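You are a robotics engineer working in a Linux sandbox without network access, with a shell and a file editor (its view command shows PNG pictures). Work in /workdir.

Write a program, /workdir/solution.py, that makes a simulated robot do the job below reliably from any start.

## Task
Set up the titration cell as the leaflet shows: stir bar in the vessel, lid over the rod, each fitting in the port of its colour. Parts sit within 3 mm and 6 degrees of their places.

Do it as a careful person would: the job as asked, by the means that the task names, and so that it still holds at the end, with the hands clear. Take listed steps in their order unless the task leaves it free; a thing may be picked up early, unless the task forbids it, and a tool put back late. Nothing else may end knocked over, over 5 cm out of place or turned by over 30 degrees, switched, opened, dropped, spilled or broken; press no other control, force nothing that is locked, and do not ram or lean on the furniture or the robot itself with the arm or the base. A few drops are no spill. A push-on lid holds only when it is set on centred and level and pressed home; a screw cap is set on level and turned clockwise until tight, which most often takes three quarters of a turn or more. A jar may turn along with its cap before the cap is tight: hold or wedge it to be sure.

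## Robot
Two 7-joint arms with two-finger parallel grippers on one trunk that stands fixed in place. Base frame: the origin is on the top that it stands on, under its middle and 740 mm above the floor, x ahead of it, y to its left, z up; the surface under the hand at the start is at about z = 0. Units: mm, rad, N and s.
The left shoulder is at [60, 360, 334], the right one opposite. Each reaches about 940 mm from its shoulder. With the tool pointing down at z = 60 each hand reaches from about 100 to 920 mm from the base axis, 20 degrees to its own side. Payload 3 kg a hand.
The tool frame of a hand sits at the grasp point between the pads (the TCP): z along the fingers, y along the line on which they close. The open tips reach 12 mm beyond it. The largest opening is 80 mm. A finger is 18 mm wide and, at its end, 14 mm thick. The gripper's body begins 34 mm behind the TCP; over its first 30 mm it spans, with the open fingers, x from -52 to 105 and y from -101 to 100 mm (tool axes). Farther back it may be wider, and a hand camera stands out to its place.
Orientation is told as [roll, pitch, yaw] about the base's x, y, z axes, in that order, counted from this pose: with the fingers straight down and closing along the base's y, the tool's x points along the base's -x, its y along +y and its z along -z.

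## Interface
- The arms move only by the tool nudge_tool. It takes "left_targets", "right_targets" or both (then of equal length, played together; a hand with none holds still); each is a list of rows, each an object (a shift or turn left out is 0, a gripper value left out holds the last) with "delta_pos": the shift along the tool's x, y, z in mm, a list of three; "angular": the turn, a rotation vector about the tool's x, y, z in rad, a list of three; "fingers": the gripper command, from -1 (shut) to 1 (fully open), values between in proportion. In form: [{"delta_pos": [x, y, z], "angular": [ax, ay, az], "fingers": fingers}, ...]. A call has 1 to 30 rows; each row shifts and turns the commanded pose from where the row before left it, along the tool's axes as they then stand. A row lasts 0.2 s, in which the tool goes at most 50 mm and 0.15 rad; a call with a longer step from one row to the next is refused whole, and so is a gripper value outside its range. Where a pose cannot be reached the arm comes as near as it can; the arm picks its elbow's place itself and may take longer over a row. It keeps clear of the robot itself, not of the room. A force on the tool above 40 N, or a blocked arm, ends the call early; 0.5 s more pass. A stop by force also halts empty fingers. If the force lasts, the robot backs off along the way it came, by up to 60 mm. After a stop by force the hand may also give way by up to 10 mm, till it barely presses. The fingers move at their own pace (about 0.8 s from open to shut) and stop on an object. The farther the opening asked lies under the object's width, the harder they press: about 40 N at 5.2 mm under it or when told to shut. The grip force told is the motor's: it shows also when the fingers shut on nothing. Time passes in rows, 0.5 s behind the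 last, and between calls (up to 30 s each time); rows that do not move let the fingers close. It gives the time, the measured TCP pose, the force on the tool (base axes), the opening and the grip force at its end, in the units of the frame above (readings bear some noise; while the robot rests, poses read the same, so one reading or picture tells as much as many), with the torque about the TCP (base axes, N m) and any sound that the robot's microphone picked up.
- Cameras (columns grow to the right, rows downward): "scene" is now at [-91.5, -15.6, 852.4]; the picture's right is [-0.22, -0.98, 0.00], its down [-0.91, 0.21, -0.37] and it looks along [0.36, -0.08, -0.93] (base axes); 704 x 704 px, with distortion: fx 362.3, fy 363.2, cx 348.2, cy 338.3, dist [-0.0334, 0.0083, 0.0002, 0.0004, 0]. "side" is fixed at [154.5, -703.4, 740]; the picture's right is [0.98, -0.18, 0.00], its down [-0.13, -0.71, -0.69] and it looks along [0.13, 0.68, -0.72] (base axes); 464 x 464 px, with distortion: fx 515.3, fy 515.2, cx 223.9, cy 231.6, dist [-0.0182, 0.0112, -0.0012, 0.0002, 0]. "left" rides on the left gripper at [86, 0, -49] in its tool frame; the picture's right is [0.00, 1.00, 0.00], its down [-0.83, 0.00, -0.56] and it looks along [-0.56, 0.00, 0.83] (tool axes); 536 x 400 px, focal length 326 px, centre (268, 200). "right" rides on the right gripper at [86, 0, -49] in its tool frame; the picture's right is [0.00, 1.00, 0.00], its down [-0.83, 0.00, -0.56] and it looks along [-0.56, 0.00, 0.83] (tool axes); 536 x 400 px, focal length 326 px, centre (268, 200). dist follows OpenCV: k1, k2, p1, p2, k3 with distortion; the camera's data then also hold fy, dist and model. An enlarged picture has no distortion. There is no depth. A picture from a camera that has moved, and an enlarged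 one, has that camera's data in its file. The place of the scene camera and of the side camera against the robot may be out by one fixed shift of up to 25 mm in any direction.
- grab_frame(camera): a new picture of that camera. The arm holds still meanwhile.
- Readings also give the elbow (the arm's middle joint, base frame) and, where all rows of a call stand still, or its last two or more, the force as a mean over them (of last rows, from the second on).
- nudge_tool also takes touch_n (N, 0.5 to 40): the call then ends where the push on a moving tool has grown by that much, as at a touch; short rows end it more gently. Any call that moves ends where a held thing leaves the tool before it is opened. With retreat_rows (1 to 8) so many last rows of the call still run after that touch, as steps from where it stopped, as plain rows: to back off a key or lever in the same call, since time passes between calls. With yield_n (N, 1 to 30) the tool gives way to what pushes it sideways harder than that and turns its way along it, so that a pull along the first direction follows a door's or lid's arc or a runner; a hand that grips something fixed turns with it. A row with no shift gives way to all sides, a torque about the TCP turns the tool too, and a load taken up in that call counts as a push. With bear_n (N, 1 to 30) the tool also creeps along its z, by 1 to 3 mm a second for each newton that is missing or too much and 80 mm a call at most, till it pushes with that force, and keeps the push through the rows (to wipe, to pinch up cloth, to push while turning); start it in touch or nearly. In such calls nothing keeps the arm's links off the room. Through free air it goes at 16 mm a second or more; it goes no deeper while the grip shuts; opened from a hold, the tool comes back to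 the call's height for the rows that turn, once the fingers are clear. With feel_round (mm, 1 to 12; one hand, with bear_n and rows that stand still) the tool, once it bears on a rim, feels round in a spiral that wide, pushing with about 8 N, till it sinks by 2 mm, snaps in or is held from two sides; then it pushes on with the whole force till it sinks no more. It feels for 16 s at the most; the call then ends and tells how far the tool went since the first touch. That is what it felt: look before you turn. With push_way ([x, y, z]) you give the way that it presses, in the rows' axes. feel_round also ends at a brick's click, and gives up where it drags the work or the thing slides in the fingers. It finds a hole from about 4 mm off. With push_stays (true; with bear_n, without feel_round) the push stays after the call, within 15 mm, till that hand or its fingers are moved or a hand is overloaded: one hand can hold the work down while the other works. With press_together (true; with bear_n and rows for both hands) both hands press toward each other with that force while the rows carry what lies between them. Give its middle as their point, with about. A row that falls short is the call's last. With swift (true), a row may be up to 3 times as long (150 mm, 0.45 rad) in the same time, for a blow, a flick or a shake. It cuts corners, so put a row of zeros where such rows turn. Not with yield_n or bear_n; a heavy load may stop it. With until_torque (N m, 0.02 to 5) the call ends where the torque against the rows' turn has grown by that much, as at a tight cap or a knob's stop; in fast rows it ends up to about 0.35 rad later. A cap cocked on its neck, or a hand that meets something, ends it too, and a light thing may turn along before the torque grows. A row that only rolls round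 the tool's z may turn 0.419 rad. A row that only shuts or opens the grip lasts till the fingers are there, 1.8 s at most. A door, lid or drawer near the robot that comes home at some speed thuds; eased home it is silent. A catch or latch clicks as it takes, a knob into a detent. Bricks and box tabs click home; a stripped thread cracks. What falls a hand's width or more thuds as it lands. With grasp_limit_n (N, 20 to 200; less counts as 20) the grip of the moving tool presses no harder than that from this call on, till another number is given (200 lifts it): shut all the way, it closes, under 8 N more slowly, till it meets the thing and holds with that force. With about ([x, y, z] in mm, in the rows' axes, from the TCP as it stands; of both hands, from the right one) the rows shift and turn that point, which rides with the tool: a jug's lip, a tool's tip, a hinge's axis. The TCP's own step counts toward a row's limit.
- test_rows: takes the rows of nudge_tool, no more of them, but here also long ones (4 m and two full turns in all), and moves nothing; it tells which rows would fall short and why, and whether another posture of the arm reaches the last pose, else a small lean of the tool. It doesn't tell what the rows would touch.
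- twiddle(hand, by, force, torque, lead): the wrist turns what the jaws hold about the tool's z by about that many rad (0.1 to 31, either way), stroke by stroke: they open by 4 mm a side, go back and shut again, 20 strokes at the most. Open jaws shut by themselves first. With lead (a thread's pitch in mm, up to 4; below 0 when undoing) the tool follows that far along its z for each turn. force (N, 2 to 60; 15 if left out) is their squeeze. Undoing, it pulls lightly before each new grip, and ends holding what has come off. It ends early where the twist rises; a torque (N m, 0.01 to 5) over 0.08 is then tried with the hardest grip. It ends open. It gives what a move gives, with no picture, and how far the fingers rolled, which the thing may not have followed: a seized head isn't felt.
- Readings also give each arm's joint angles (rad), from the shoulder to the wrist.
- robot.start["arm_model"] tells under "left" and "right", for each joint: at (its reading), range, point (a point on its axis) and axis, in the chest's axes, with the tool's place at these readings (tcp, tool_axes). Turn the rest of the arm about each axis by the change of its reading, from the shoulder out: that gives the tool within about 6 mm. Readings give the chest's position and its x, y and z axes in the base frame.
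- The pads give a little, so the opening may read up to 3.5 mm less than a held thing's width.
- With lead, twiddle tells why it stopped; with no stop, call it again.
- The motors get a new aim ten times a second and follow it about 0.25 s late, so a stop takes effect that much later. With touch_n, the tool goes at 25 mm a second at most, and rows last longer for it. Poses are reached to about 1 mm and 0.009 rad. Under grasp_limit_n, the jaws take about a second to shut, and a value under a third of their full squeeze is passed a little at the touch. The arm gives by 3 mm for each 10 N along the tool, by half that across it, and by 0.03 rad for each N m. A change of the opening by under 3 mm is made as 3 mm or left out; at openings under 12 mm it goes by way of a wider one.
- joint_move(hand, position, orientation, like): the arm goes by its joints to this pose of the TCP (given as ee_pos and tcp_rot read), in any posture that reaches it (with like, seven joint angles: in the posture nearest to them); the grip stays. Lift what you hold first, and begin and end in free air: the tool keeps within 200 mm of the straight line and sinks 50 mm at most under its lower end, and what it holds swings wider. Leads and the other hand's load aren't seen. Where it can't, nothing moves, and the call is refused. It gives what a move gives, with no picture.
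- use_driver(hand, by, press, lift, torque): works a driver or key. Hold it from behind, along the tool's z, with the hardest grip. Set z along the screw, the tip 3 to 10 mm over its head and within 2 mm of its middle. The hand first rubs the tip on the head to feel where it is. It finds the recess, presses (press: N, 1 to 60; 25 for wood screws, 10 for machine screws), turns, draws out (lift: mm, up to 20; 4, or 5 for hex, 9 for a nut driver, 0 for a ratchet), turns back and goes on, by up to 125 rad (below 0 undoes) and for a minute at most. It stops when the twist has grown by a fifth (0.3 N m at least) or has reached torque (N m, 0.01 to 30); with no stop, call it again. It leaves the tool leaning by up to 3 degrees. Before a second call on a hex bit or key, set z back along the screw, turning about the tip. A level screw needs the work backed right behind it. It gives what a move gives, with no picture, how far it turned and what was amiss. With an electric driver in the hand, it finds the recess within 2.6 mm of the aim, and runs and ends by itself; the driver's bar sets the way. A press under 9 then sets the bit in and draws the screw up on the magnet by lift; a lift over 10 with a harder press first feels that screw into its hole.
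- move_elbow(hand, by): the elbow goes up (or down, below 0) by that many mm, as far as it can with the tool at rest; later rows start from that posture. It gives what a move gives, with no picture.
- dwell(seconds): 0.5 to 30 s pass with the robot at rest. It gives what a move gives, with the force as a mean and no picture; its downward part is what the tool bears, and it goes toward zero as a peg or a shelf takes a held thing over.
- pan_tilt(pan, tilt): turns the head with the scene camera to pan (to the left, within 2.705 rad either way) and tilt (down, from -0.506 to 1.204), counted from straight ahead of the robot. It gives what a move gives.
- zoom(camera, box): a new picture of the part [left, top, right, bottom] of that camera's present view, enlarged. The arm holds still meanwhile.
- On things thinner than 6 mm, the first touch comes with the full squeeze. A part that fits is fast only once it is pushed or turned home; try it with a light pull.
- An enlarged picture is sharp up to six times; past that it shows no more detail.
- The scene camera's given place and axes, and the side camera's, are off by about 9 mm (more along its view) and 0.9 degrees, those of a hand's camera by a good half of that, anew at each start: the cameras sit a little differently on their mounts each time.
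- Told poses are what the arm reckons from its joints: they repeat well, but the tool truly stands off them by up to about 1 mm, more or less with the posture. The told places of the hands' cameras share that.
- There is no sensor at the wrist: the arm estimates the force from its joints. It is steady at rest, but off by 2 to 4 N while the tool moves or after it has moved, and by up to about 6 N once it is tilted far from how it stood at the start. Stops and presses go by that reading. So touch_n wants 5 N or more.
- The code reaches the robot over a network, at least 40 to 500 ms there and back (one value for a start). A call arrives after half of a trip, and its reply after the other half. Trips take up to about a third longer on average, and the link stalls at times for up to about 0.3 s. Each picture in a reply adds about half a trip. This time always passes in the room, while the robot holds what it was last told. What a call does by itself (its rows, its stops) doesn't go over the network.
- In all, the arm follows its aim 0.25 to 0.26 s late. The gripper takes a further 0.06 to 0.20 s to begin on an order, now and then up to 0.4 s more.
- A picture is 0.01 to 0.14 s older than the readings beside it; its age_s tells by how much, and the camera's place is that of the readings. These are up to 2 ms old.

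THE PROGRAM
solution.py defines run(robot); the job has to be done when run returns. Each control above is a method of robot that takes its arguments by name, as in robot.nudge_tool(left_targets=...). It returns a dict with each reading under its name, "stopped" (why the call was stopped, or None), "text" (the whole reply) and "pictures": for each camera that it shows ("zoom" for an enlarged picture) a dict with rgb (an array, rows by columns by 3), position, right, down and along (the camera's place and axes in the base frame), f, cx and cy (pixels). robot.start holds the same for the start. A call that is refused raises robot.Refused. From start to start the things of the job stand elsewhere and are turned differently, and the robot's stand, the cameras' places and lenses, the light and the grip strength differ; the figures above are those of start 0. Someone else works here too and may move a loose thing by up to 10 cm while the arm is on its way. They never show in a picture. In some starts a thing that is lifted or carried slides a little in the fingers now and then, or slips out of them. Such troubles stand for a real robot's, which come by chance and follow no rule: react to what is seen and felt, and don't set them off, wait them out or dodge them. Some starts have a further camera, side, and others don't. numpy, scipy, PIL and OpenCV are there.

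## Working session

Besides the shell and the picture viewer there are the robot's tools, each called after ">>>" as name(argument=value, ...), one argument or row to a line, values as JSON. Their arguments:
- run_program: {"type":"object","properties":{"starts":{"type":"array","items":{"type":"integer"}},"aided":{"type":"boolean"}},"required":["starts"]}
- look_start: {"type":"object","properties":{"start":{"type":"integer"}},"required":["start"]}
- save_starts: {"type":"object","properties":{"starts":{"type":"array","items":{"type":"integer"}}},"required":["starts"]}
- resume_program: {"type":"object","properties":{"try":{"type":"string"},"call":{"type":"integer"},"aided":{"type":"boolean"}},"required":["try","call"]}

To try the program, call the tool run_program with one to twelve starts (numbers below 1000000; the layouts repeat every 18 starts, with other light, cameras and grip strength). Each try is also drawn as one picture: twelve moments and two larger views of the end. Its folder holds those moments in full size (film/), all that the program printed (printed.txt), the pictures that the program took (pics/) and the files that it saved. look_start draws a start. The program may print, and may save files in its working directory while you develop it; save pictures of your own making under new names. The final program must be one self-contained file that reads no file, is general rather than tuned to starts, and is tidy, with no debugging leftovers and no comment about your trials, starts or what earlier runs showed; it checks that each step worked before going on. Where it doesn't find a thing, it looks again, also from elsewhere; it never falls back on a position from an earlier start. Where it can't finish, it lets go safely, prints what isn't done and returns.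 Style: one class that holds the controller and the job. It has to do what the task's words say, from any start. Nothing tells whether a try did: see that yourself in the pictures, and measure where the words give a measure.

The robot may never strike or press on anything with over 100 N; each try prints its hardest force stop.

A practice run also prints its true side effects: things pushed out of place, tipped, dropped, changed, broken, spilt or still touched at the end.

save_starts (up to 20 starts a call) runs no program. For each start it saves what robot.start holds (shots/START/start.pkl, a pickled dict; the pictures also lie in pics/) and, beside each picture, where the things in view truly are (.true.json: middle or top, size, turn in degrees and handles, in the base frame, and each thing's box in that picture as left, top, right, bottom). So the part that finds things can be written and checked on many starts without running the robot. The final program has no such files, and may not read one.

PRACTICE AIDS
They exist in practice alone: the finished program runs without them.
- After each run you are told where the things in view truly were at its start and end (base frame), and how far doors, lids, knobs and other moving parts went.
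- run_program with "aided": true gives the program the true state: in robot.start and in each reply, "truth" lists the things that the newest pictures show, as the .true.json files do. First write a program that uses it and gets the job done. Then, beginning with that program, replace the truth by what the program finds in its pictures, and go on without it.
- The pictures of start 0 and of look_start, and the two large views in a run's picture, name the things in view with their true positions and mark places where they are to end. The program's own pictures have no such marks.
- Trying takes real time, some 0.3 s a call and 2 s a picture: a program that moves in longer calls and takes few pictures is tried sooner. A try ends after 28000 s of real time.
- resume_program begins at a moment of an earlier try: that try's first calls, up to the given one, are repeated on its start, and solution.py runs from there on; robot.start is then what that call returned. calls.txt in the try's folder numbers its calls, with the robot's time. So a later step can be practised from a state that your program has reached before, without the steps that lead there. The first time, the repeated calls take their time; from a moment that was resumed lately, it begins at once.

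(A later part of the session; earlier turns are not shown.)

```bash
cd /workdir; cat src/a_head.py src/b_motion.py
```

```text
"""Sets up the titration cell in the order of its leaflet. Lengths are in mm, angles in rad."""
import contextlib
import itertools
from collections import namedtuple

import cv2
import numpy as np
from scipy.ndimage import gaussian_filter1d
from scipy.spatial.transform import Rotation

UP = np.array([0.0, 0.0, 1.0])
DOWN = np.diag([-1.0, 1.0, -1.0])
HANDS = ("left", "right")
THINGS = ("stand", "holder", "vessel", "stir bar", "lid")
MIRROR = {"left": -1, "right": 1}
LOW = np.array([-2.862, -1.728, -2.862, 0.105, -2.862, -0.576, -3.648])
HIGH = np.array([2.862, 1.728, 2.862, 3.037, 2.862, 3.124, 2.077])
PARKED = np.array([0.0, -0.3, 0.0, 1.2, 0.0, 2.45, 0.0])
LENS = np.array([86.0, 0.0, -49.0])
SIGHT = np.array([-0.562, 0.0, 0.827])
CRUISE = 200
TOUCH = 10
TURN = np.radians(6)
POKER = "temperature probe"
GYRATION = 13.5
TILTS = (0.0, 0.25, -0.25, 0.5, -0.5, 0.75, -0.75)

# Balls (x, y, z, radius) that cover each link, in the frames that links() returns.
LINK_BALLS = [np.array(balls, float) for balls in (
    [(0, -72, 0, 63), (0, 72, 0, 63)],
    [(0, 0, 100, 65), (0, 0, 170, 65), (25, 0, 245, 65), (82, -55, 316, 60), (82, 55, 316, 60)],
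    [(-60, 0, 70, 65), (-82, 0, 130, 62), (-82, 0, 195, 60)],
    [(0, side * y, z, r) for side in (-1, 1) for y, z, r in ((50, -130, 40), (72, -65, 36), (72, 0, 46))],
    [(0, 0, 0, 55), (-88, 0, -28, 53), (-88, 0, 15, 53), (-88, 0, 55, 54)],
)]
PALM_BALLS = np.array(
    [(x, y, -44, 10) for x in (-16, 0, 16) for y in np.linspace(-91, 91, 13)]
    + [(0, y, z, 29) for y in np.linspace(-76, 76, 6) for z in (-66, -86)]
    + [(-41, 0, -56, 11), (-30, 0, -72, 24), (45, 0, -80, 18), (72, 0, -74, 18), (-10, -62, -128, 32)]
    + [(x, y, z, 12) for x in (80, 94) for y in (-24, 0, 24) for z in (-52, -70)])

Pose = namedtuple("Pose", "p R")
# An upright box with rounded corners whose x faces lean inward by `taper` for each mm of height.
Solid = namedtuple("Solid", "pose half radius top taper", defaults=[0.0])
# A vertical way between a working pose and the posture `above` it.
Approach = namedtuple("Approach", "cost hand pose q above")
# How to take a part, and the free spot to bring it to if it cannot go straight to its seat.
Plan = namedtuple("Plan", "cost way grasp spot", defaults=[None])
Load = namedtuple("Load", "name pose firm", defaults=[True])
# In a part's own frame: where it belongs on the stand, how low the finger tips take it, its width there, how much
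# wider they open, how far it reaches into its seat, balls that cover it, its top and a fitting's slot in the holder.
Part = namedtuple("Part", "seat tips width slack depth balls top slot", defaults=[None])
# A convex piece of a thing between two rings of points. `bore` is the share of its width that is hollow.
Slice = namedtuple("Slice", "colour rings bore")
View = namedtuple("View", "hand rgb lens f centre tool opening")
Match = namedtuple("Match", "support pose")
Push = namedtuple("Push", "gain start end way length effect")


def rz(a):
    c, s, o = np.cos(a), np.sin(a), np.zeros(np.shape(a))
    return np.stack([c, -s, o, s, c, o, o, o, o + 1], -1).reshape(np.shape(a) + (3, 3))


def ry(a):
    c, s, o = np.cos(a), np.sin(a), np.zeros(np.shape(a))
    return np.stack([c, o, s, o, o + 1, o, -s, o, c], -1).reshape(np.shape(a) + (3, 3))


def turn(vector):
    return Rotation.from_rotvec(vector).as_matrix()


def turn_of(R):
    return Rotation.from_matrix(R).as_rotvec()


def upright(x, y, z=0.0, yaw=0.0):
    return Pose(np.array([x, y, z], float), rz(yaw))


def yaw_of(pose):
    return np.arctan2(pose.R[1, 0], pose.R[0, 0])


def chain(a, b):
    return Pose(a.p + a.R @ b.p, a.R @ b.R)


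def inverse(a):
    return Pose(-a.R.T @ a.p, a.R.T)


def nudged(pose, change):
    return chain(pose, Pose(change[:3], turn(change[3:])))


def raised(pose, height):
    return Pose(pose.p + height * UP, pose.R)


def apart(a, b):
    return np.hypot(*(a.p - b.p)[:2])


def resting(name):
    return upright(0, 0, 5 * (name == "stir bar"))


def fitting(slot, port, tips, width, depth, top, rest=121):
    seat = upright(25 * np.cos(np.radians(port)), 25 * np.sin(np.radians(port)), rest)
    return Part(seat, tips, width, 12, depth, [(0, 0, z, 8) for z in np.arange(8 - depth, top - 7, 12)], top, slot)


PARTS = {
    "vessel": Part(upright(0, 0, 24), (58,), 71, 9, 15,
                   [(*(rz(a) @ [22, 0, z]), 15) for a in np.arange(0, 6.2, 0.785) for z in (15, 45)], 85),
    "stir bar": Part(upright(0, 0, 33), (-2.7,), 9, 20, 16, [(-9, 0, 0, 6), (9, 0, 0, 6)], 5),
    "lid": Part(upright(0, 0, 102), (21,), 12, 14, 32,
                [(*(rz(a) @ [31, 0, 10]), 10) for a in np.arange(0, 6.2, 0.52)] + [(0, 58, 12, 13)], 37),
    "sleeve": fitting(-100, 90, (1.5,), 21, 12, 12),
    "stopper": fitting(-60, 306, (13, 22), 14.5, 19, 38),
    "temperature probe": fitting(20, 18, (18, 23), 14, 79, 50),
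    "dosing tip": fitting(-20, 162, (13, 22), 14, 79, 46),
    "drying tube": fitting(100, 234, (28, 35), 15, 18, 56),
    "electrode": fitting(60, 90, (13, 23), 15, 85, 48, rest=133),
}
FITTINGS = [name for name, part in PARTS.items() if part.slot is not None]
TRUNK = [Solid(upright(-200, 0), (237, 6), 8, 900, 0.25), Solid(upright(-15, 0), (0, 0), 60, 56)] + [
    solid for y in (-360, 360)
    for solid in (Solid(upright(27, y), (45, 11), 83, 149), Solid(upright(60, y), (0, 0), 62, 334))]
SHAPES = {
    "stand": [Solid(upright(0, 12.5), (60, 67.5), 0, 37), Solid(upright(0, 57), (0, 0), 5, 139)],
    "holder": [Solid(upright(0, 0, 0, np.pi / 2), (40, 125), 0, 98, 0.24)],
    "vessel": [Solid(upright(0, 0), (0, 0), 36, 85)],
    "lid": [Solid(upright(0, 0), (0, 0), 41, 19), Solid(upright(0, 50), (0, 0), 21, 19)],
    **{name: [Solid(upright(0, 0), (0, 0), PARTS[name].width / 2 + 0.5, PARTS[name].top)] for name in FITTINGS},
}

# A colour's tone: blue against red, green against both and brightness, in logarithms, counted from the table's.
TONE = np.array([[-1, -0.575, 0.167], [0, 1.15, 0.167], [1, -0.575, 0.167]])
COLOURS = {"table": (0, 0, 0), "white": (-0.35, 0.02, 0.22), "grey": (-0.25, -0.02, 0.02), "dark": (-0.3, 0, -0.35),
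           "red": (-1.15, -0.42, -0.1), "green": (-0.17, 0.55, -0.07), "blue": (0.5, -0.02, -0.05),
           "yellow": (-1.3, 0.4, 0.05), "purple": (-0.2, -0.48, -0.07), "unknown": (0, 0, 0)}
TONES = np.array(list(COLOURS.values()))
UNKNOWN = len(COLOURS) - 1
PORTS = {"purple": "sleeve", "red": "stopper", "yellow": "temperature probe", "blue": "dosing tip",
         "green": "drying tube"}
ROUND = rz((np.arange(40) + 0.5) * np.pi / 20)[:, :, 0]


def drum(colour, low, high, radius, at=(0, 0), half=(0, 0), bore=0.0, step=5):
    """Slices of an upright cylinder, or with `half` of a box with rounded corners."""
    rings = [[*at, z] + np.sign(ROUND) * [*half, 0] + radius * ROUND
             for z in np.linspace(low, high, int((high - low) / step) + 2)]
    return [Slice(list(COLOURS).index(colour), np.array(pair), bore) for pair in zip(rings, rings[1:])]


def patch(colour, z, radius, **shape):
    return drum(colour, z, z + 0.1, radius, **shape)


def reshaped(slices, change):
    return [piece._replace(rings=change(piece.rings)) for piece in slices]


def tent(rings):
    return np.dstack([rings[..., 0] * (1 - rings[..., 2] / 265), rings[..., 1:]])


def port_rings(width):
    return [piece for colour, name in PORTS.items() for piece in patch(
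        colour, 19.1, width + 3.05 * (name == "sleeve"), at=PARTS[name].seat.p[:2])]


PLUG = drum("white", -18.7, -13, 4.3) + drum("white", -13, -3, 5.5)
GLASS = drum("unknown", 0, 70, 36.5)
# How things look.
MODELS = {
    "leaflet": reshaped(drum("white", 0, 264, 0, half=(96.5, 210), step=30), tent),
    "stand": (drum("white", 4.5, 21.7, 5, (0, 12.5), (55, 62.5), step=30)
              + drum("grey", 24.6, 37.5, 42.05, bore=0.875, step=30) + drum("unknown", 24, 139, 5.5, (0, 57.5))),
    "holder": (drum("grey", 0, 7.7, 0, half=(124.5, 39.8), step=30) + drum("grey", 83, 98, 0, half=(125, 17.3), step=30)
               + [piece for x in (-120, 120) for piece in drum("grey", 7, 83, 0, (x, 0), (5, 17.3), step=90)]
               + [piece for name in FITTINGS for piece in patch(
                   "dark", 98, 9.8 if name == "sleeve" else 7.2, at=(PARTS[name].slot, 0))]),
    "vessel": (drum("white", 72.5, 85, 35.9, bore=1.0, step=30) + patch("dark", 85, 36, bore=0.93)
               + patch("unknown", 85.1, 31.5)),
    "stir bar": drum("white", -2, 2, 4.2, half=(11, 0.9), step=30),
    "lid": (reshaped(drum("white", 1.5, 19.1, 41, step=30),
                     lambda rings: rings + (ROUND[:, 1:2] > 0.48) * ([0, 58, 0] - 28 * ROUND))
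            + port_rings(10.05) + drum("white", 19.1, 37, 6)
            + [piece._replace(colour=UNKNOWN) for piece in port_rings(6.7)]),
    "sleeve": (drum("white", -11.4, -3, 8.4) + drum("white", 0, 10.2, 11) + patch("dark", 10.2, 6.4)
               + drum("white", 10.4, 11.8, 11, bore=0.72)),
    "stopper": PLUG + drum("red", 0, 3.5, 7.5) + drum("red", 3.5, 21.6, 4.2) + drum("red", 21.6, 36.5, 7),
    "temperature probe": (PLUG + drum("unknown", -79, -19, 1.5) + drum("yellow", 0, 40.3, 7.3)
                          + drum("unknown", 40.3, 50, 4.5)),
    "dosing tip": PLUG + drum("white", -79, -19, 2) + drum("blue", 0, 35, 6.8) + drum("unknown", 35, 45.5, 2.5),
    "drying tube": PLUG + drum("green", 0, 8.3, 7.8) + drum("white", 8.3, 46.2, 7.8) + drum("green", 46.2, 54.5, 8),
    "electrode": drum("white", -81, -3, 6) + drum("purple", 0, 37, 7.8) + drum("unknown", 37, 48.5, 5.3),
}
# Loops of points whose colours give a thing away from almost any side.
PROBES = {
    "leaflet": (reshaped(patch("white", 15, 0, at=(-96, 0), half=(0, 195)), tent)
                + patch("table", 0, 0, at=(-112, 0), half=(0, 195))
                + [piece for y in (-1, 1) for colour, off in (("white", 198), ("table", 225))
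                   for piece in reshaped(patch(colour, 40, 0, at=(-96, y * off), half=(20, 0)), tent)]),
    "stand": (patch("white", 24, 0, at=(0, 12.5), half=(54, 61)) + patch("white", 24, 27) + patch("grey", 32, 39.5)
              + patch("table", 14, 0, at=(0, 12.5), half=(70, 78))),
    "holder": (patch("grey", 98, 0, half=(121, 13)) + patch("grey", 8, 0, half=(119, 34))
               + patch("table", 4, 0, half=(133, 48))),
    "vessel": patch("white", 79, 36) + patch("table", 79, 43) + patch("table", 79, 29),
    "stir bar": patch("white", 0, 1.5, half=(10, 0)) + patch("table", 0, 11, half=(10, 0)),
    "lid": port_rings(8.4) + patch("white", 19, 38) + patch("white", 19, 0, at=(0, 46), half=(13, 0)),
    "sleeve": patch("white", 9, 8.5) + patch("dark", 10, 2),
    "stopper": patch("red", 30, 3) + patch("red", 10, 2),
    "temperature probe": patch("yellow", 30, 4) + patch("yellow", 10, 4),
    "dosing tip": patch("blue", 26, 4) + patch("blue", 8, 4),
    "drying tube": patch("green", 51, 4) + patch("green", 4, 4),
    "electrode": patch("purple", 28, 4) + patch("purple", 8, 4),
}
# The share of its outline that a thing must show to be believed at a new place.
PROOF = {"leaflet": 0.33, "stand": 0.7, "holder": 0.75, "vessel": 0.5, "stir bar": 0.95, "lid": 0.88}


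class Setback(Exception):
    """A step did not work and may be tried again."""


class TitrationCell:
    """Finds the parts with the cameras, plans the arms' moves and assembles the cell."""

    def __init__(self, robot):
        self.robot = robot
        self.reading = robot.start
        self.random = np.random.default_rng(0)
        self.offset = {hand: np.zeros(3) for hand in HANDS}
        self.aim = {hand: self.measured(hand) for hand in HANDS}
        self.trail = {hand: [] for hand in HANDS}
        self.load = dict.fromkeys(HANDS)
        self.mount = {hand: np.zeros(6) for hand in HANDS}
        self.walls = np.array([660.0, 520.0])
        self.leaflets = [upright(600, y) for y in (-420, 0, 420)]
        self.at = {}
        self.overviews = []
        self.loose = set()
        self.vouched = set()
        self.done = []
        self.refused = []
        self.bar = None

    # ---------------------------------------------------------------- kinematics

    def shoulder(self, hand):
        return np.array([60.0, -360.0 * MIRROR[hand], 334.0]) + self.offset[hand]

    def links(self, hand, q):
        """Poses of shoulder, upper arm, elbow, forearm, wrist and tool for each row of joint angles."""
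        s = MIRROR[hand]
        q = np.atleast_2d(q) * [s, 1, s, 1, s, 1, s]
        R1 = rz(q[:, 0])
        R3 = R1 @ ry(q[:, 1]) @ rz(q[:, 2])
        R4 = R3 @ ry(q[:, 3])
        R5 = R4 @ rz(q[:, 4])
        R6 = R5 @ ry(q[:, 5])
        shoulder = np.tile(self.shoulder(hand), (len(q), 1))
        elbow = shoulder + R3 @ [82.5, 0, 316]
        wrist = elbow + R4 @ [-82.5, 0, 384]
        return [Pose(shoulder, R1), Pose(shoulder, R3), Pose(elbow, R4), Pose(wrist, R5), Pose(wrist, R6),
                Pose(wrist + R6 @ [-88, 0, 207], R6 @ rz(q[:, 6]))]

    def tool_at(self, hand, q):
        tool = self.links(hand, q)[-1]
        return Pose(tool.p[0], tool.R[0])

    def postures(self, hand, pose):
        """Joint angles that reach the pose without winding the arm round its back, sampled over the last joint."""
        s = MIRROR[hand]
        q7 = np.arange(LOW[6], HIGH[6], 0.03)
        R6 = pose.R @ rz(-s * q7)
        reach = pose.p - R6 @ [-88, 0, 207] - self.shoulder(hand)
        upper, fore = np.hypot(82.5, 316), np.hypot(82.5, 384)
        found = []
        with np.errstate(invalid="ignore", divide="ignore"):
            q4 = np.arccos(((reach ** 2).sum(1) - upper ** 2 - fore ** 2) / (2 * upper * fore))
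            q4 += np.arctan2(82.5, 316) + np.arctan2(82.5, 384)
            v4 = ry(-q4) @ [82.5, 0, 316] + [-82.5, 0, 384]
            v6 = np.einsum("nji,nj->ni", R6, reach)
            roll = np.arcsin(-v6[:, 1] / v4[:, 0])
            for q5 in (roll, np.sign(roll) * np.pi - roll):
                q6 = np.arctan2(v4[:, 0] * np.cos(q5), v4[:, 2]) - np.arctan2(v6[:, 0], v6[:, 2])
                q6 = (q6 + 1.5) % (2 * np.pi) - 1.5
                R3 = R6 @ ry(-q6) @ rz(-q5) @ ry(-q4)
                for g in (1, -1):
                    q1 = np.arctan2(g * R3[:, 1, 2], g * R3[:, 0, 2])
                    q2 = g * np.arccos(np.clip(R3[:, 2, 2], -1, 1))
                    q3 = np.arctan2(g * R3[:, 2, 1], -g * R3[:, 2, 0])
                    found.append(np.stack([s * q1, q2, s * q3, q4, s * q5, q6, q7], 1))
        q = np.concatenate(found)
        return q[((q > LOW + 0.05) & (q < HIGH - 0.05)).all(1) & (np.abs(q[:, 0] + q[:, 2]) < 3.2)]

    def follow(self, hand, q, pose):
        """The posture with the least joint motion from q to a nearby pose, or None."""
        s = MIRROR[hand]
        for _ in range(5):
            l1, l3, l4, l5, l6, tool = (Pose(link.p[0], link.R[0]) for link in self.links(hand, q))
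            error = np.r_[(pose.p - tool.p) / 300, turn_of(pose.R @ tool.R.T)]
            if np.abs(error).max() < 1e-3:
                return q if ((q > LOW + 0.03) & (q < HIGH - 0.03)).all() else None
            axes = np.array([s * UP, l1.R[:, 1], s * l3.R[:, 2], l4.R[:, 1], s * l5.R[:, 2], l6.R[:, 1],
                             s * tool.R[:, 2]])
            levers = tool.p - np.array([l1.p, l1.p, l1.p, l4.p, l5.p, l5.p, tool.p])
            J = np.c_[np.cross(axes, levers) / 300, axes].T
            q = q + J.T @ np.linalg.solve(J @ J.T + 1e-4 * np.eye(6), error)
        return None

    # ---------------------------------------------------------------- clearances

    @staticmethod
    def placed(frame, balls):
        centres = frame.p[:, None] + balls[:, :3] @ frame.R.transpose(0, 2, 1)
        return np.concatenate([centres, np.broadcast_to(balls[:, 3:], centres.shape[:2] + (1,))], -1)

    @staticmethod
    def gap_to_solids(balls, solids):
        gap = np.full(len(balls), 1000.0)
        for solid in solids:
            local = (balls[..., :3] - solid.pose.p) @ solid.pose.R
            u = np.abs(local[..., 0]) - solid.half[0] + solid.taper * np.minimum(local[..., 2], solid.top)
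            u, v = u / np.hypot(1, solid.taper), np.abs(local[..., 1]) - solid.half[1]
            side = np.hypot(np.maximum(u, 0), np.maximum(v, 0)) + np.minimum(np.maximum(u, v), 0) - solid.radius
            top = local[..., 2] - solid.top
            away = np.hypot(np.maximum(side, 0), np.maximum(top, 0)) + np.minimum(np.maximum(side, top), 0)
            gap = np.minimum(gap, (away - balls[..., 3]).min(1))
        return gap

    @staticmethod
    def gap_to_balls(a, b):
        square = ((a[..., :3] ** 2).sum(-1)[..., None] + (b[..., :3] ** 2).sum(-1)[:, None]
                  - 2 * a[..., :3] @ b[..., :3].transpose(0, 2, 1))
        return (np.sqrt(np.maximum(square, 0)) - a[..., 3:] - b[:, None, :, 3]).min((1, 2))

    def gap_to_walls(self, balls):
        return ((self.walls - balls[..., :2]).min(-1) - balls[..., 3]).min(1)

    def tip_balls(self, opening, load=None):
        """The fingers at this opening and what they hold, in the tool frame."""
        fingers = np.array([(x, side * (opening / 2 + y), z, r) for side in (-1, 1) for x in (-3, 3)
                            for y, z, r in ((7, 5, 7), (8, -5, 8), (14, -15, 8), (19, -26, 9))])
        if load is None:
            return fingers
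        balls = np.array(PARTS[load.name].balls, float)
        return np.r_[fingers, np.c_[load.pose.p + balls[:, :3] @ load.pose.R.T, balls[:, 3]]]

    def arm_balls(self, hand, q):
        frames = self.links(hand, q)
        return [self.placed(frame, balls) for frame, balls in zip(frames, LINK_BALLS + [PALM_BALLS])], frames[-1]

    def slot(self, name):
        return chain(self.at["holder"], upright(PARTS[name].slot, 0, 98))

    def seat(self, name):
        return chain(self.at["stand"], PARTS[name].seat)

    def whereabouts(self, name):
        """Where a thing was last seen or put, or None."""
        if any(load and load.name == name for load in self.load.values()):
            return None
        if name in self.done:
            return self.seat(name)
        if name in FITTINGS and name not in self.loose:
            return self.slot(name) if "holder" in self.at else None
        return self.at.get(name)

    def solids(self, skip=()):
        solids = [Solid(pose, (97, 210), 8, 270, 0.364) for pose in self.leaflets]
        if "lid" in self.done:
            solids.append(Solid(self.seat("lid"), (0, 0), 6, PARTS["lid"].top))
        for name, shapes in SHAPES.items():
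            pose = self.whereabouts(name)
            if pose is None or name in skip:
                continue
            if pose.R[2, 2] < 0.9:
                solids.append(Solid(upright(*pose.p[:2]), (0, 0), 60, 2 * pose.p[2] + 5))
            else:
                solids += [solid._replace(pose=chain(pose, solid.pose)) for solid in shapes]
        return solids

    def hand_gaps(self, tool, tips, skip=()):
        """Clearance of the hand from the room and from the robot's fixed parts. The fingers may near `skip`."""
        palm, ends = self.placed(tool, PALM_BALLS), self.placed(tool, tips)
        both = np.concatenate([palm, ends], 1)
        room = np.min([self.gap_to_solids(palm, self.solids()), self.gap_to_solids(ends, self.solids(skip)),
                       self.gap_to_walls(both), (palm[..., 2] - palm[..., 3]).min(1)], 0)
        return room, self.gap_to_solids(both, TRUNK), both

    def gaps(self, hand, q, tips, skip=(), other_q=PARKED):
        """For each posture: clearance from the room, clearance from the robot, height of the hand's lowest point."""
        parts, tool = self.arm_balls(hand, q)
        room, own, whole_hand = self.hand_gaps(tool, tips, skip)
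        arm, outer = np.concatenate(parts[1:5], 1), np.concatenate(parts[3:5] + [whole_hand], 1)
        other = HANDS[hand == "left"]
        other_parts, other_tool = self.arm_balls(other, other_q)
        other_hand = self.placed(other_tool, np.array([(20, y, -55, 115) for y in (-40, 40)]))
        other_arm = np.concatenate(other_parts[:5] + [other_hand], 1)
        room = np.min([room, self.gap_to_solids(arm, self.solids()) - 10, self.gap_to_walls(arm) - 10,
                       (arm[..., 2] - arm[..., 3]).min(1) - 40], 0)
        own = np.min([own, self.gap_to_solids(np.concatenate(parts[3:5], 1), TRUNK),
                      self.gap_to_solids(arm, TRUNK[:1]),
                      self.gap_to_balls(outer, np.concatenate([parts[0], parts[1][:, :2]], 1)),
                      self.gap_to_balls(np.concatenate([arm, whole_hand], 1), other_arm) - 8,
                      self.gap_to_balls(parts[3], other_arm) - 24], 0)
        return room, own, (whole_hand[..., 2] - whole_hand[..., 3]).min(1)

    # ---------------------------------------------------------------- planning

    @staticmethod
    def crowding(room, own):
        """Cost of small clearances, infinite where they are too small."""
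        cost = (2 * np.clip(1 - room / 30, 0, None) ** 2 + np.clip(7 - room, 0, None)
                + 4 * np.clip((26 - own) / 20, 0, None) ** 2)
        return np.where((room < 2) | (own < -8), np.inf, cost)

    def approach(self, hand, pose, tips, skip=(), lift=0):
        """The best way to bring the tool down to the pose from at least `lift` above it, or None."""
        if any(h == hand and np.linalg.norm(pose.p - no.p) < 15 and np.linalg.norm(pose.R - no.R) < 0.45
               for h, no in self.refused):
            return None
        if np.isinf(self.crowding(*self.hand_gaps(Pose(pose.p[None], pose.R[None]), tips, skip)[:2])):
            return None
        q = self.postures(hand, pose)
        margin = np.minimum(q - LOW, HIGH - q)
        cost = (q ** 2) @ [0.05, 0, 0.4, 0, 0.25, 0, 0] + (np.clip(0.35 - margin, 0, None) ** 2).sum(1) * 12
        cost += 3 * np.clip(1.1 - q[:, 3], 0, None)
        order = np.argsort(cost)
        order = order[::len(order) // 40 + 1]
        if not len(order):
            return None
        room, own, lowest = self.gaps(hand, q[order], tips, skip)
        cost = cost[order] + self.crowding(room, own)
        heights = np.arange(20, max(lift, CRUISE - lowest[0]) + 20, 20)
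        for i in np.argsort(cost)[:3]:
            if np.isinf(cost[i]):
                break
            way = [q[order[i]]]
            for height in heights:
                step = self.follow(hand, way[-1], raised(pose, height))
                if step is None or np.abs(step - way[-1]).max() > 0.35:
                    break
                way.append(step)
            crowded = self.crowding(*self.gaps(hand, np.array(way), tips, skip)[:2])
            free = np.argmax(np.r_[crowded > crowded[0] + 2, True]) - 1
            if 20 * free >= lift:
                return Approach(cost[i] + crowded[free] + 0.3 * (len(heights) - free), hand, pose, way[0], way[free])
        return None

    def route(self, hand, goal, clearance):
        """Postures between which the arm can move in straight joint motions to the goal, or None."""
        tips = self.tip_balls(self.reading[hand + "_opening"], self.load[hand])
        start, other_q = self.joints(hand), self.joints(HANDS[hand == "left"])
        ends = np.array([start, goal])
        usual = np.array([clearance, clearance, CRUISE - 12, 0.65])[:, None]

        def margins(q):
            return np.array([*self.gaps(hand, q, tips, other_q=other_q), -self.links(hand, q)[-1].R[:, 2, 2]])

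        lacking = np.maximum(usual - margins(ends) + np.array([3, 3, 8, 0.05])[:, None], 0)

        def free_part(a, b):
            """The free beginning of the straight motion from a to b, and whether that is all of it."""
            q = np.linspace(a, b, int(np.linalg.norm(b - a) / 0.05) + 2)
            near = np.clip(1.3 - 1.5 * np.abs(q[:, None] - ends).max(-1), 0, 1)
            good = (margins(q) > usual - (near * lacking[:, None]).max(-1)).all(0)
            return q[:np.argmin(np.r_[good, False])], good.all()

        def grow(tree, target):
            branch = min(tree, key=lambda nodes: np.linalg.norm(nodes[-1] - target))
            q, whole = free_part(branch[-1], target)
            if whole or len(q) > 4:
                tree.append(branch + [target if whole else q[-3]])
            return whole

        def shortened(path):
            kept = path[:1]
            while len(path) > 1:
                path = path[next(i for i in range(len(path) - 1, 0, -1)
                                 if i == 1 or free_part(path[0], path[i])[1]):]
                kept.append(path[0])
            return kept

        if free_part(start, goal)[1]:
            return [start, goal]
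        found, trees = [], [[[start]], [[goal]]]
        for node in self.trail[hand][:-6:-1]:
            grow(trees[0], node)
        for i in range(600):
            target = start + self.random.uniform(-0.1, 1.1) * (goal - start)
            target[1:6] += self.random.uniform(0, 0.5) * (PARKED - target)[1:6]
            target += self.random.normal(size=7) * self.random.uniform(0, 0.3 + i / 500)
            grow(trees[i % 2], np.clip(target, LOW + 0.1, HIGH - 0.1))
            if grow(trees[1 - i % 2], trees[i % 2][-1][-1]):
                found.append(shortened(trees[0][-1] + trees[1][-1][-2::-1]))
                trees = [[[start]], [[goal]]]
            if found and (len(found) == 5 or i > 150):
                return min(found, key=lambda path: (np.linalg.norm(np.diff(path, axis=0), axis=1) + 0.4).sum())
        return None

    # ---------------------------------------------------------------- moving

    def joints(self, hand):
        return np.array(self.reading[hand + "_joint angles"], float)

    def measured(self, hand):
        return Pose(self.reading[hand + "_ee_pos"] + self.offset[hand],
                    Rotation.from_euler("xyz", self.reading[hand + "_tcp_rot"]).as_matrix() @ DOWN)

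    def travel(self, hand, goal):
        """Moves the arm through free air to a posture."""
        if np.abs(goal - self.joints(hand)).max() < 0.02:
            return
        nodes = self.route(hand, goal, 24) or self.route(hand, goal, 10)
        if not nodes:
            raise Setback(f"the {hand} arm finds no free way")
        while len(nodes) > 1:
            path = self.links(hand, np.linspace(nodes[0], nodes[1], 11))[-1].p
            bow = np.linalg.norm(path - np.linspace(path[0], path[-1], 11), axis=1).max()
            if bow > 120 or path[:, 2].min() < path[[0, -1], 2].min() - 30:
                nodes.insert(1, (nodes[0] + nodes[1]) / 2)
                continue
            self.trail[hand].append(nodes[0])
            leg = np.linspace(nodes.pop(0), nodes[0], 7)
            pose = self.tool_at(hand, nodes[0])
            try:
                self.reading = self.robot.joint_move(
                    hand=hand, position=(pose.p - self.offset[hand]).tolist(), like=nodes[0].tolist(),
                    orientation=Rotation.from_matrix(pose.R @ DOWN).as_euler("xyz").tolist())
                arrived = not self.reading["stopped"]
                self.aim[hand] = pose if arrived else self.measured(hand)
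            except self.robot.Refused:
                arrived = all(self.slide(hand, self.tool_at(hand, q)) for q in leg[1:])
            self.check_grip(hand)
            if not arrived:
                raise Setback(f"the {hand} arm was stopped on its way")

    def rows(self, hand, pose, step):
        start = self.aim[hand]
        shift, spin = pose.p - start.p, turn_of(start.R.T @ pose.R)
        n = int(np.clip(np.ceil(max(np.linalg.norm(shift) / step, np.linalg.norm(spin) / 0.1)), 1, 30))
        return [{"delta_pos": (shift / n @ start.R @ turn(spin * i / n)).tolist(), "angular": (spin / n).tolist()}
                for i in range(n)]

    def slide(self, hand, pose, step=25, **guard):
        """Moves the tool in a straight line. Tells whether it got there without being stopped."""
        start = self.aim[hand]
        self.reading = self.robot.nudge_tool(**{hand + "_targets": self.rows(hand, pose, step)}, **guard)
        now, stopped = self.measured(hand), self.reading["stopped"]
        arrived = not stopped and "out of reach" not in self.reading["text"] and np.linalg.norm(now.p - pose.p) < 5
        if stopped and "row's line" in stopped:
            way = pose.p - start.p
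            part = np.clip((now.p - start.p) @ way / (way @ way + 1e-9), 0, 1)
            self.aim[hand] = Pose(start.p + part * way, start.R @ turn(part * turn_of(start.R.T @ pose.R)))
        else:
            self.aim[hand] = pose if arrived else now
        return arrived

    def set_fingers(self, hand, opening):
        self.reading = self.robot.nudge_tool(**{hand + "_targets": [{"fingers": min(opening / 40 - 1, 1.0)}]})
        if self.reading["stopped"]:
            self.aim[hand] = self.measured(hand)
        return self.reading[hand + "_opening"]

    def check_grip(self, hand):
        if self.load[hand] and self.reading[hand + "_opening"] < 3:
            name, self.load[hand] = self.load[hand].name, None
            raise Setback(f"the {name} slipped out of the fingers")

    def reach(self, hand, q):
        self.travel(HANDS[hand == "left"], PARKED)
        self.travel(hand, q)
```

```bash
cd /workdir; cat src/c_plan.py
```

```text
    # ---------------------------------------------------------------- choosing grasps

    @staticmethod
    def turned(pose, count=24):
        return [Pose(pose.p, pose.R @ rz(2 * np.pi * i / count)) for i in range(count)]

    def grasps(self, name, tilt):
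        """Tool poses in the part's frame, leaning by `tilt` about the line on which the fingers close."""
        R, extra = ry(tilt) @ DOWN, 9 * abs(np.sin(tilt)) + 4 * np.cos(tilt)
        return [chain(pose, Pose(-8 * R[:, 2], R)) for tips in PARTS[name].tips
                for pose in self.turned(upright(0, 0, tips + extra), 4 if name == "stir bar" else 24)]

    @staticmethod
    def by_its_ends(name, grasp):
        return name == "stir bar" and abs(grasp.R[0, 1]) > 0.7

    def opening(self, name, grasp, slack=0):
        """The width of the part between the fingers, plus some slack."""
        return min(80, (29 if self.by_its_ends(name, grasp) else PARTS[name].width) + slack)

    def goals(self, name, grasp):
        """The poses in which the part may be let go. The fingers cannot follow the stir bar down into the vessel."""
        if name == "stir bar":
            return self.turned(raised(self.seat(name), 81 if self.by_its_ends(name, grasp) else 68), 2)
        return self.turned(self.seat(name), 1 if name == "lid" else 24)

    def ways_down(self, hand, name, grasp, goals, known):
        """Approaches that set the part, held by this grasp, at one of the goals; the best first."""
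        tips = self.tip_balls(self.opening(name, grasp, 8))
        skip = {name, "lid", "holder"} | ({"vessel"} if name == "stir bar" else set())
        ways = []
        for goal in goals:
            pose = chain(goal, grasp)
            key = (hand, *np.round(np.r_[pose.p, 50 * pose.R[:, 0]] + 0.123))
            if key not in known:
                known[key] = self.approach(hand, pose, tips, skip, PARTS[name].depth + 25)
            ways.append(known[key])
        return sorted(filter(None, ways), key=lambda way: way.cost)

    def way_to_take(self, hand, name, pose, grasp):
        tips = self.tip_balls(self.opening(name, grasp, PARTS[name].slack))
        skip = {name, "holder"} if name in FITTINGS else {name}
        way = self.approach(hand, chain(pose, grasp), tips, skip, max(60, PARTS[name].depth + 25))
        shaky = (7 * self.by_its_ends(name, grasp) + 1.5 * (name == "lid") * grasp.R[0, 1] ** 2
                 + 0.45 * (grasp.p[2] - PARTS[name].tips[0] - 12))
        return way and way._replace(cost=way.cost + shaky)

    def direct_plan(self, name, pose, tilts):
        """The cheapest plan that both takes the part from the pose and seats it, or None."""
        plans, known = [], {}
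        for tilt in tilts:
            if plans and min(plan.cost for plan in plans) < 7 + 12 * abs(tilt):
                break
            for hand, grasp in itertools.product(HANDS, self.grasps(name, tilt)):
                take = self.way_to_take(hand, name, pose, grasp)
                down = take and self.ways_down(hand, name, grasp, self.goals(name, grasp), known)
                if down:
                    effort = 0.15 * np.abs(take.above - self.joints(hand)).sum()
                    plans.append(Plan(take.cost + down[0].cost + effort + 12 * abs(tilt), take, grasp))
        return min(plans, key=lambda plan: plan.cost, default=None)

    def free_spots(self, height):
        """Empty places on the table, the handiest first."""
        spots = np.array([(x, y, 5.0, 0) for x in range(160, 500, 40) for y in range(-160, 660, 40)])[:, None]
        others = [Solid(other, (0, 0), 20, 50) for other in self.at.values()]
        room = np.minimum.reduce([self.gap_to_solids(spots, self.solids() + others), self.gap_to_walls(spots) - 30,
                                  self.gap_to_solids(spots, TRUNK) - 110])
        merit = np.minimum(room, 90) - 0.1 * np.linalg.norm(spots[:, 0, :3] - self.at["stand"].p, axis=1)
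        chosen = []
        for i in np.argsort(-merit):
            spot = upright(*spots[i, 0, :2], height)
            if room[i] > 45 and all(apart(spot, other) > 70 for other in chosen) and self.is_bare(spot):
                chosen.append(spot)
        return chosen[:8]

    def relay_plan(self, name, pose):
        """A plan that only brings the part to a free spot from which it can go on to its seat, or None."""
        takes = []
        for tilt in TILTS:
            if takes and min(take.cost for take in takes) < 3 + 4 * abs(tilt):
                break
            skews = (0, 0.3, -0.3) if name == "stir bar" and not tilt else (0,)
            for hand, grasp, skew in itertools.product(HANDS, self.grasps(name, tilt), skews):
                if not (skew and self.by_its_ends(name, grasp)):
                    way = self.way_to_take(hand, name, chain(pose, upright(0, 0, 0, skew)), grasp)
                    takes += [Plan(way.cost + 4 * abs(tilt) + 4 * abs(skew), way, grasp)] if way else []
        plans = []
        for take in sorted(takes, key=lambda take: take.cost)[:3]:
            for spot in self.free_spots(pose.p[2]):
                for down in self.ways_down(take.way.hand, name, take.grasp, self.turned(spot), {})[:12:3]:
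                    rest = chain(down.pose, inverse(take.grasp))
                    onward = self.direct_plan(name, rest, TILTS[:1])
                    if onward and onward.cost < 13:
                        plans.append(take._replace(cost=take.cost + 8 + onward.cost, spot=rest))
                        if onward.cost < 8 or len(plans) > 8:
                            return min(plans, key=lambda plan: plan.cost)
        return min(plans, key=lambda plan: plan.cost, default=None)

    def plan(self, name):
        pose = self.whereabouts(name)
        plans = [self.direct_plan(name, pose, TILTS[:{"stir bar": 1, "lid": 3}.get(name, 5)])]
        if name not in FITTINGS and (plans[0] is None or plans[0].cost > 13):
            plans.append(self.relay_plan(name, pose))
        if not any(plans) and name != "stir bar":
            plans.append(self.direct_plan(name, pose, TILTS))
        if not any(plans):
            raise Setback(f"no arm can take the {name}")
        return min(filter(None, plans), key=lambda plan: plan.cost)

    def viewpoints(self, hands, point, distance, tilts=(0.0,)):
        """Approaches from which a hand's camera looks at the point, the best first."""
        ways = []
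        for hand, tilt, yaw in itertools.product(hands, tilts, np.arange(12) * np.pi / 6):
            R = rz(yaw) @ ry(tilt) @ DOWN
            lens = point - distance * R @ SIGHT
            ray = np.c_[np.linspace(point + 0.15 * (lens - point), lens, 12), np.full(12, 25)][None]
            if self.gap_to_solids(ray, TRUNK + self.solids(SHAPES))[0] < 0:
                continue
            way = self.approach(hand, Pose(lens - R @ LENS, R), self.tip_balls(80))
            if way and way.cost < 5 and self.gap_to_balls(
                    ray, np.concatenate(self.arm_balls(hand, way.q)[0][:3], 1))[0] > 0:
                ways.append(way)
        return sorted(ways, key=lambda way: way.cost + 0.3 * np.abs(way.q - self.joints(way.hand)).sum())
```

```bash
cd /workdir; cat src/e_job.py
```

```text
    # ---------------------------------------------------------------- finding things

    def look_at(self, point, distance, tilts=(0.0, 0.25)):
        """A view of the point by an empty hand, or None if none gets there."""
        for way in self.viewpoints([hand for hand in HANDS if not self.load[hand]], point, distance, tilts)[:3]:
            with contextlib.suppress(Setback):
                self.reach(way.hand, way.q)
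                return self.look(way.hand)
        return None

    def sweep(self, near):
        """Yields views of the table from above, beginning near a point; then once more from other places."""
        for start, distance, tilts in ((170, 480, (0.5, 0.25)), (60, 340, (0.25, 0.0))):
            points = [np.array([x, y, 0.0]) for x in np.arange(start, self.walls[0] - 200, 250)
                      for y in np.arange(start - 350, self.walls[1] - 40, 300)]
            for point in sorted(points, key=lambda point: np.linalg.norm(point - near)):
                view = self.look_at(point, distance, tilts)
                if view:
                    yield view

    def search(self, name):
        """Looks for a thing where it was last, then all over the table."""
        last = self.whereabouts(name)
        near = last.p if last else np.array([250.0, 100, 0])
        views = itertools.chain([self.look_at(near, 330)], self.sweep(near))
        if not any(view and self.sight(name, view) for view in views):
            raise Setback(f"the {name} is nowhere to be seen")

    def take_stock(self, names):
        for name in names:
            for pose in self.matches(name, self.overviews)[:1]:
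                self.note(name, pose)

    def survey(self):
        """Maps the room, finds the things of the job and calibrates the hands' cameras on one of them."""
        self.park()
        room = [self.look(hand) for hand in HANDS]
        self.map_room(room)
        self.overviews = list(itertools.islice(self.sweep(np.array([200.0, 0, 0])), 8))
        self.take_stock(THINGS)
        for name in THINGS:
            if name not in self.at:
                self.search(name)
        anchor = next((name for name in ("stand", "holder", "lid") * 2 if self.calibrate(name)), None)
        if not anchor:
            raise Setback("the cameras cannot be calibrated")
        self.map_room(room)
        self.take_stock(name for name in THINGS if name != anchor)

    def all_round(self, hand, name):
        """Up to five postures from which the camera sees the thing, as unlike each other as can be."""
        centre = raised(self.at[name], SHAPES[name][0].top - 12).p
        near, far = self.viewpoints([hand], centre, 220), self.viewpoints([hand], centre, 300, (0.3,))
        ways = []
        for pool in (near, far, near, far, near):
            if pool:
                best = np.argmax([min((np.linalg.norm(way.pose.R - other.pose.R) for other in ways), default=0)
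                                  - 0.15 * way.cost for way in pool])
                ways.append(pool.pop(best))
        return sorted((way.q for way in ways), key=lambda q: q[6])

    def calibrate(self, name):
        """Finds how the cameras sit on their mounts and how the arms differ, from views all round a thing."""
        postures = {hand: self.all_round(hand, name) for hand in HANDS}
        if min(map(len, postures.values())) < 4:
            return False
        places = []
        for hand in HANDS:
            views, mount = [], self.mount[hand]
            for q in postures[hand]:
                with contextlib.suppress(Setback):
                    self.reach(hand, q)
                    views.append(self.look(hand))
            if len(views) < 3:
                return False
            support, pose = self.fit(views, self.members(name), self.at[name], (10, 10, 0.3, 0.001, 0.001, 0.1),
                                     (24, 16, 10, 6, 3, 2), mount_slack=(6, 6, 8, 0.01, 0.01, 0.01))
            if support < 0.85:
                self.mount[hand] = mount
                self.search(name)
                return False
            self.note(name, pose)
            places.append(self.at[name])
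        if apart(*places) < 6:
            self.at[name] = places[0]
            self.offset["right"] = places[0].p - places[1].p
            self.aim["right"] = Pose(self.aim["right"].p + self.offset["right"], self.aim["right"].R)
        return True

    # ---------------------------------------------------------------- handling

    def come_above(self, way):
        try:
            self.reach(way.hand, way.above)
        except Setback:
            self.refused.append((way.hand, way.pose))
            raise

    def close_in(self, way, hover, target):
        """Comes down to `hover` above a working pose, which `target` finds anew in a view before and after.
        Returns that pose, or None if it is no longer about where it was planned."""
        self.come_above(way)
        pose = way.pose
        for last in (False, True):
            view = self.look(way.hand)
            if last or self.shows(view, way.pose.p):
                pose = target(view)
            if pose is None or apart(pose, way.pose) > 7 or np.linalg.norm(pose.R - way.pose.R) > 0.25:
                self.withdraw(way)
                return None
            if not self.slide(way.hand, raised(pose, hover), 5 if last else 25):
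                self.give_up(way, f"the {way.hand} hand cannot come down")
            self.check_grip(way.hand)
        return pose

    def withdraw(self, way):
        """Lifts the tool straight up to the height from which the approach began."""
        height = self.tool_at(way.hand, way.above).p[2] - self.aim[way.hand].p[2]
        if height > 3:
            self.slide(way.hand, raised(self.aim[way.hand], height), 15)
        self.check_grip(way.hand)

    def give_up(self, way, reason):
        self.refused.append((way.hand, way.pose))
        self.withdraw(way)
        raise Setback(reason)

    def take(self, name):
        """Grips the part and lifts it. Returns the hand, and the free spot to bring it to if there is need."""
        _, way, grasp, spot = self.plan(name)
        hand, wide = way.hand, self.opening(name, grasp, PARTS[name].slack)
        relative = chain(inverse(self.whereabouts(name)), way.pose)
        self.set_fingers(hand, wide)
        seen = []

        def target(view):
            seen.append(self.sight(name, view))
            return chain(self.whereabouts(name), relative) if seen[-1] else None

        pose = self.close_in(way, 60, target)
        if pose is None:
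            if not seen[-1]:
                self.refused.append((hand, way.pose))
                self.search(name)
            raise Setback(f"the {name} is not where it was")
        if not self.slide(hand, pose, 5, touch_n=TOUCH):
            self.give_up(way, f"the fingers cannot come down beside the {name}")
        if abs(self.set_fingers(hand, 0) - self.opening(name, grasp)) > 3.5:
            self.set_fingers(hand, wide)
            self.withdraw(way)
            raise Setback(f"the grip on the {name} failed")
        self.load[hand] = Load(name, inverse(grasp))
        self.withdraw(way)
        self.check_load(hand, self.look(hand))
        return hand, spot

    def lower(self, hand, pose, allowance, seek):
        """Lowers the tool by touch. Tells whether it met something within the allowance of the pose. With `seek`
        it tries again a little to each side where the part meets a rim."""
        height = 0
        for shift in [0 * UP] + [1.3 * rz(k * np.pi / 3)[:, 0] for k in (0, 2, 4, 1, 3, 5) if seek]:
            target = Pose(pose.p + shift, pose.R)
            if height:
                self.slide(hand, raised(self.aim[hand], 5), 5)
                self.slide(hand, raised(target, height + 5), 5)
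            for _ in range(4):
                before = self.measured(hand).p[2]
                if self.slide(hand, raised(target, -10), 4, touch_n=TOUCH):
                    return False
                self.check_grip(hand)
                height = self.measured(hand).p[2] - pose.p[2]
                if height < allowance:
                    return True
                if before - self.measured(hand).p[2] < 0.7:
                    break
        return False

    def put(self, hand, goals, base=None):
        """Sets the held part down at the handiest of the goals and lets go. Goals on a `base` follow that thing
        if it is seen to stand a little differently. Returns the part's pose and a view from just above it."""
        name, part = self.load[hand].name, PARTS[self.load[hand].name]
        grasp = inverse(self.load[hand].pose)
        ways = self.ways_down(hand, name, grasp, goals, {})
        if not ways:
            raise Setback(f"the {hand} arm cannot set the {name} down")
        way, seen = ways[0], []
        relative = chain(inverse(self.at.get(base, upright(0, 0))), chain(way.pose, inverse(grasp)))

        def goal():
            return chain(self.at.get(base, upright(0, 0)), relative)

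        def target(view):
            self.check_load(hand, view)
            seen.append(base is None or self.sight(base, view) or base in self.vouched)
            return chain(goal(), inverse(self.load[hand].pose)) if seen[-1] else None

        pose = self.close_in(way, part.depth + 12, target)
        self.vouched.clear()
        if pose is None:
            if not seen[-1]:
                self.search(base)
                self.vouched.add(base)
            raise Setback(f"the place for the {name} is not where it was")
        dropped = name == "stir bar" and base
        if dropped:
            down = self.slide(hand, pose, 4, touch_n=TOUCH)
        else:
            down = self.lower(hand, pose, 20 if not base else 5 if name == "lid" else 8.5, base and self.load[hand].firm)
        if not down:
            self.give_up(way, f"the {name} does not go down into its place")
        self.set_fingers(hand, self.opening(name, grasp, 6 if dropped else 9))
        self.load[hand] = None
        self.loose.discard(name)
        self.at[name] = goal()
        self.slide(hand, raised(self.aim[hand], 60), 10)
        view = self.look(hand)
        self.withdraw(way)
        return view

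    def holding(self):
        return next((hand for hand in HANDS if self.load[hand]), None)

    def set_aside(self, hand, on_table=False):
        """Puts the held part back into the holder or on the table, so that it can be taken afresh."""
        name = self.load[hand].name
        if name in FITTINGS and not on_table:
            self.put(hand, self.turned(self.slot(name)), "holder")
        else:
            spots = self.free_spots(PARTS[name].depth if name in FITTINGS else resting(name).p[2])[:3]
            self.put(hand, [pose for spot in spots for pose in self.turned(spot, 12)])

    # ---------------------------------------------------------------- the stir bar

    def peer(self):
        """Looks straight down into the vessel. Returns the stir bar's pose in the frame of its seat, or None."""
        floor, ways = self.seat("stir bar").p, []
        hands = [self.holding()] if self.holding() else HANDS
        for hand, tilt, yaw in itertools.product(hands, (0.3, 0.45), np.arange(12) * np.pi / 6):
            R = rz(yaw) @ ry(tilt) @ DOWN
            tips = self.tip_balls(self.reading[hand + "_opening"], self.load[hand])
            ways.append(self.approach(hand, Pose(floor + 300 * UP - R @ LENS, R), tips))
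        ways = sorted(filter(None, ways), key=lambda way: way.cost + np.abs(way.q - self.joints(way.hand)).sum())
        for way in ways[:9:4]:
            with contextlib.suppress(Setback):
                self.reach(way.hand, way.q)
                view = self.look(way.hand)
                self.sight("stand", view)
                middle = np.clip(self.pixels(view, self.seat("stir bar").p), 48, [487, 351]).round()
                bar = self.bar_on_floor(self.look(way.hand, np.r_[middle - 48, middle + 48].tolist()))
                if bar:
                    return bar
        return None

    @staticmethod
    def bar_error(bar):
        """The stir bar's shift along and across itself, and its turn as a way at its radius of gyration."""
        return np.r_[bar.p[:2] @ bar.R[:2, :2], GYRATION * ((yaw_of(bar) + np.pi / 2) % np.pi - np.pi / 2)]

    def best_push(self, bar):
        """The push that brings the stir bar nearest to its seat, or None. A push's effect tells how far the place
        of touch moves with each part of the bar's error. Slanting pushes on its ends are short, as the tip slips."""
        pushes = []
        for k in range(16):
            local, slanting = rz(k * np.pi / 8)[:2, 0], k % 4 > 0
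            for along in range(-10, 11, 5) if k % 8 == 4 else [-10.5 * np.sign(local[0])]:
                effect, way = np.r_[local, local[1] * along / GYRATION], bar.R[:2, :2] @ local
                need, touch = -self.bar_error(bar) @ effect, bar.p[:2] + along * bar.R[:2, 0] - 6.9 * way
                if need > 0 and np.linalg.norm(touch) < 31.8:
                    length, start = min(need, 4 if slanting else 10), touch - 4 * way
                    gain = (need ** 2 - (need - length) ** 2) / (effect @ effect) / (1 + slanting)
                    pushes.append(Push(gain, start * min(1, 31 / np.linalg.norm(start)), touch + length * way,
                                       way, length, effect))
        return max(pushes, key=lambda push: push.gain, default=None)

    def stroke(self, hand, start, end):
        """Lowers the held probe into the vessel and moves its tip over the floor between two points. It leans so
        that its plug keeps off the glass. Tells whether the tip came down beside the stir bar, not on it."""
        seat, grasp = self.seat("stir bar"), inverse(self.load[hand].pose)
        ways = self.ways_down(hand, POKER, grasp, self.turned(raised(seat, PARTS[POKER].depth - 3)), {})
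        if not ways:
            raise Setback("the probe cannot reach into the vessel")
        way = ways[0]

        def tool(point, height):
            offset = seat.R @ [*point, 0]
            leaning = turn(np.cross(offset, UP) / 200) @ way.pose.R @ grasp.R.T
            tip = Pose(seat.p + offset + (height - 5) * UP, leaning)
            return chain(chain(tip, upright(0, 0, PARTS[POKER].depth)), grasp)

        self.come_above(way)
        if not (self.slide(hand, tool(0.7 * start, 100)) and self.slide(hand, tool(0.7 * start, 25), 15, touch_n=TOUCH)):
            self.give_up(way, "the probe does not go into the vessel")
        self.slide(hand, tool(start, 14), 5, touch_n=TOUCH)
        self.slide(hand, tool(start, -3), 2, touch_n=6)
        height = max(self.measured(hand).p[2] - tool(start, 0).p[2], -2) + 2
        back = start
        if height < 9.5:
            back = end + 2 * (start - end) / np.linalg.norm(start - end)
            self.slide(hand, tool(start, height), 2)
            self.slide(hand, tool(end, height), 1.5, touch_n=TOUCH)
            self.slide(hand, tool(back, height), 2)
        self.slide(hand, tool(back, 20), 5)
        self.slide(hand, tool(0.7 * back, 100), 15)
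        self.withdraw(way)
        return height < 9.5

    def centre_bar(self):
        """If the stir bar has landed askew, pushes it into place with the tip of the probe."""
        bias, bar = np.zeros(2), self.bar
        for _ in range(16):
            error = bar and self.bar_error(bar)
            if not bar or max(np.hypot(*error[:2]) / 3, abs(error[2]) / GYRATION / TURN) < (0.6 if self.holding() else 0.75):
                return
            try:
                hand, push = self.holding() or self.take(POKER)[0], self.best_push(bar)
                if not push:
                    break
                pushed = self.stroke(hand, push.start - bias, push.end - bias)
                before, bar = bar, self.peer()
                if bar:
                    moved = self.bar_error(chain(inverse(before), bar)) @ push.effect
                    bias = np.clip(bias + push.way * (0.5 * (moved - push.length) if pushed else 2), -3, 3)
            except Setback as setback:
                print(f"stir bar: {setback}")
        print("The stir bar lies in the vessel, but not in its middle.")

    # ---------------------------------------------------------------- the job

    def misfit(self, name, view):
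        """How far a part that was let go is seen from its seat, in units of what is allowed, or None if unseen."""
        slack = (1, 1, 4, 0.02, 0.02, 0) if name in FITTINGS else (3, 3, 3, 0.03, 0.03, 0.05 * (name == "lid"))
        support, pose = self.fit([view], {name: upright(0, 0)}, self.seat(name), slack, (12, 8, 5, 3, 3))
        if support < 0.45:
            return None
        error = chain(inverse(self.seat(name)), pose)
        self.at[name] = pose
        return max(np.linalg.norm(error.p * [1, 1, 0.7]) / 3, np.linalg.norm(turn_of(error.R)) / TURN)

    def confirm(self, name, view):
        """Checks a part in its seat, if need be from elsewhere, and takes it off the list if it is amiss."""
        if name == "stir bar":
            self.bar = self.peer()
            misfit = 0 if self.bar else None
        else:
            if name != "lid":
                self.sight("stand", view)
            misfit = self.misfit(name, view)
            for distance, tilt in ((190, 0.0), (240, 0.4)):
                if misfit is None or misfit > 1:
                    view = self.look_at(raised(self.seat(name), PARTS[name].top / 2).p, distance, (tilt, 0.25))
                    misfit = view and self.misfit(name, view)
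        if misfit is not None and misfit <= 1:
            return
        self.done.remove(name)
        if misfit is None:
            try:
                self.search(name)
            except Setback:
                print(f"The {name} was put in its place, but is not seen there.")
                self.done.append(name)
                return
        elif name in FITTINGS:
            self.loose.add(name)
        raise Setback(f"the {name} does not sit in its place")

    def install(self, name, afresh):
        """One attempt to bring a part to its seat."""
        hand = self.holding()
        if hand and (afresh or self.load[hand].name != name):
            self.set_aside(hand)
        if not self.holding():
            hand, spot = self.take(name)
            if spot:
                self.put(hand, [spot])
                return
            if name in FITTINGS and not self.load[hand].firm:
                self.set_aside(hand)
                raise Setback(f"the {name} slid in the fingers")
        view = self.put(hand, self.goals(name, inverse(self.load[hand].pose)), "stand")
        self.done.append(name)
        self.confirm(name, view)

    def park(self):
        for hand in HANDS:
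            self.travel(hand, PARKED)

    def assemble(self):
        self.survey()
        for name in PARTS:
            for attempt in range(16):
                if attempt % 4 == 0:
                    self.refused.clear()
                try:
                    self.install(name, attempt % 2 == 0)
                except Setback as setback:
                    print(f"{name}: {setback}")
                if name in self.done:
                    break
            else:
                raise Setback(f"giving up on the {name}")
            if name == "stir bar":
                self.centre_bar()

    def run(self):
        try:
            self.assemble()
        except (Setback, self.robot.Refused) as failure:
            print(failure)
        for on_table in (False, False, True, True):
            with contextlib.suppress(Setback, self.robot.Refused):
                if self.holding():
                    self.refused.clear()
                    self.set_aside(self.holding(), on_table)
        with contextlib.suppress(Setback, self.robot.Refused):
            self.park()
        missing = [name for name in PARTS if name not in self.done]
        print("Not in place: " + ", ".join(missing) if missing else "The cell is set up.")
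```

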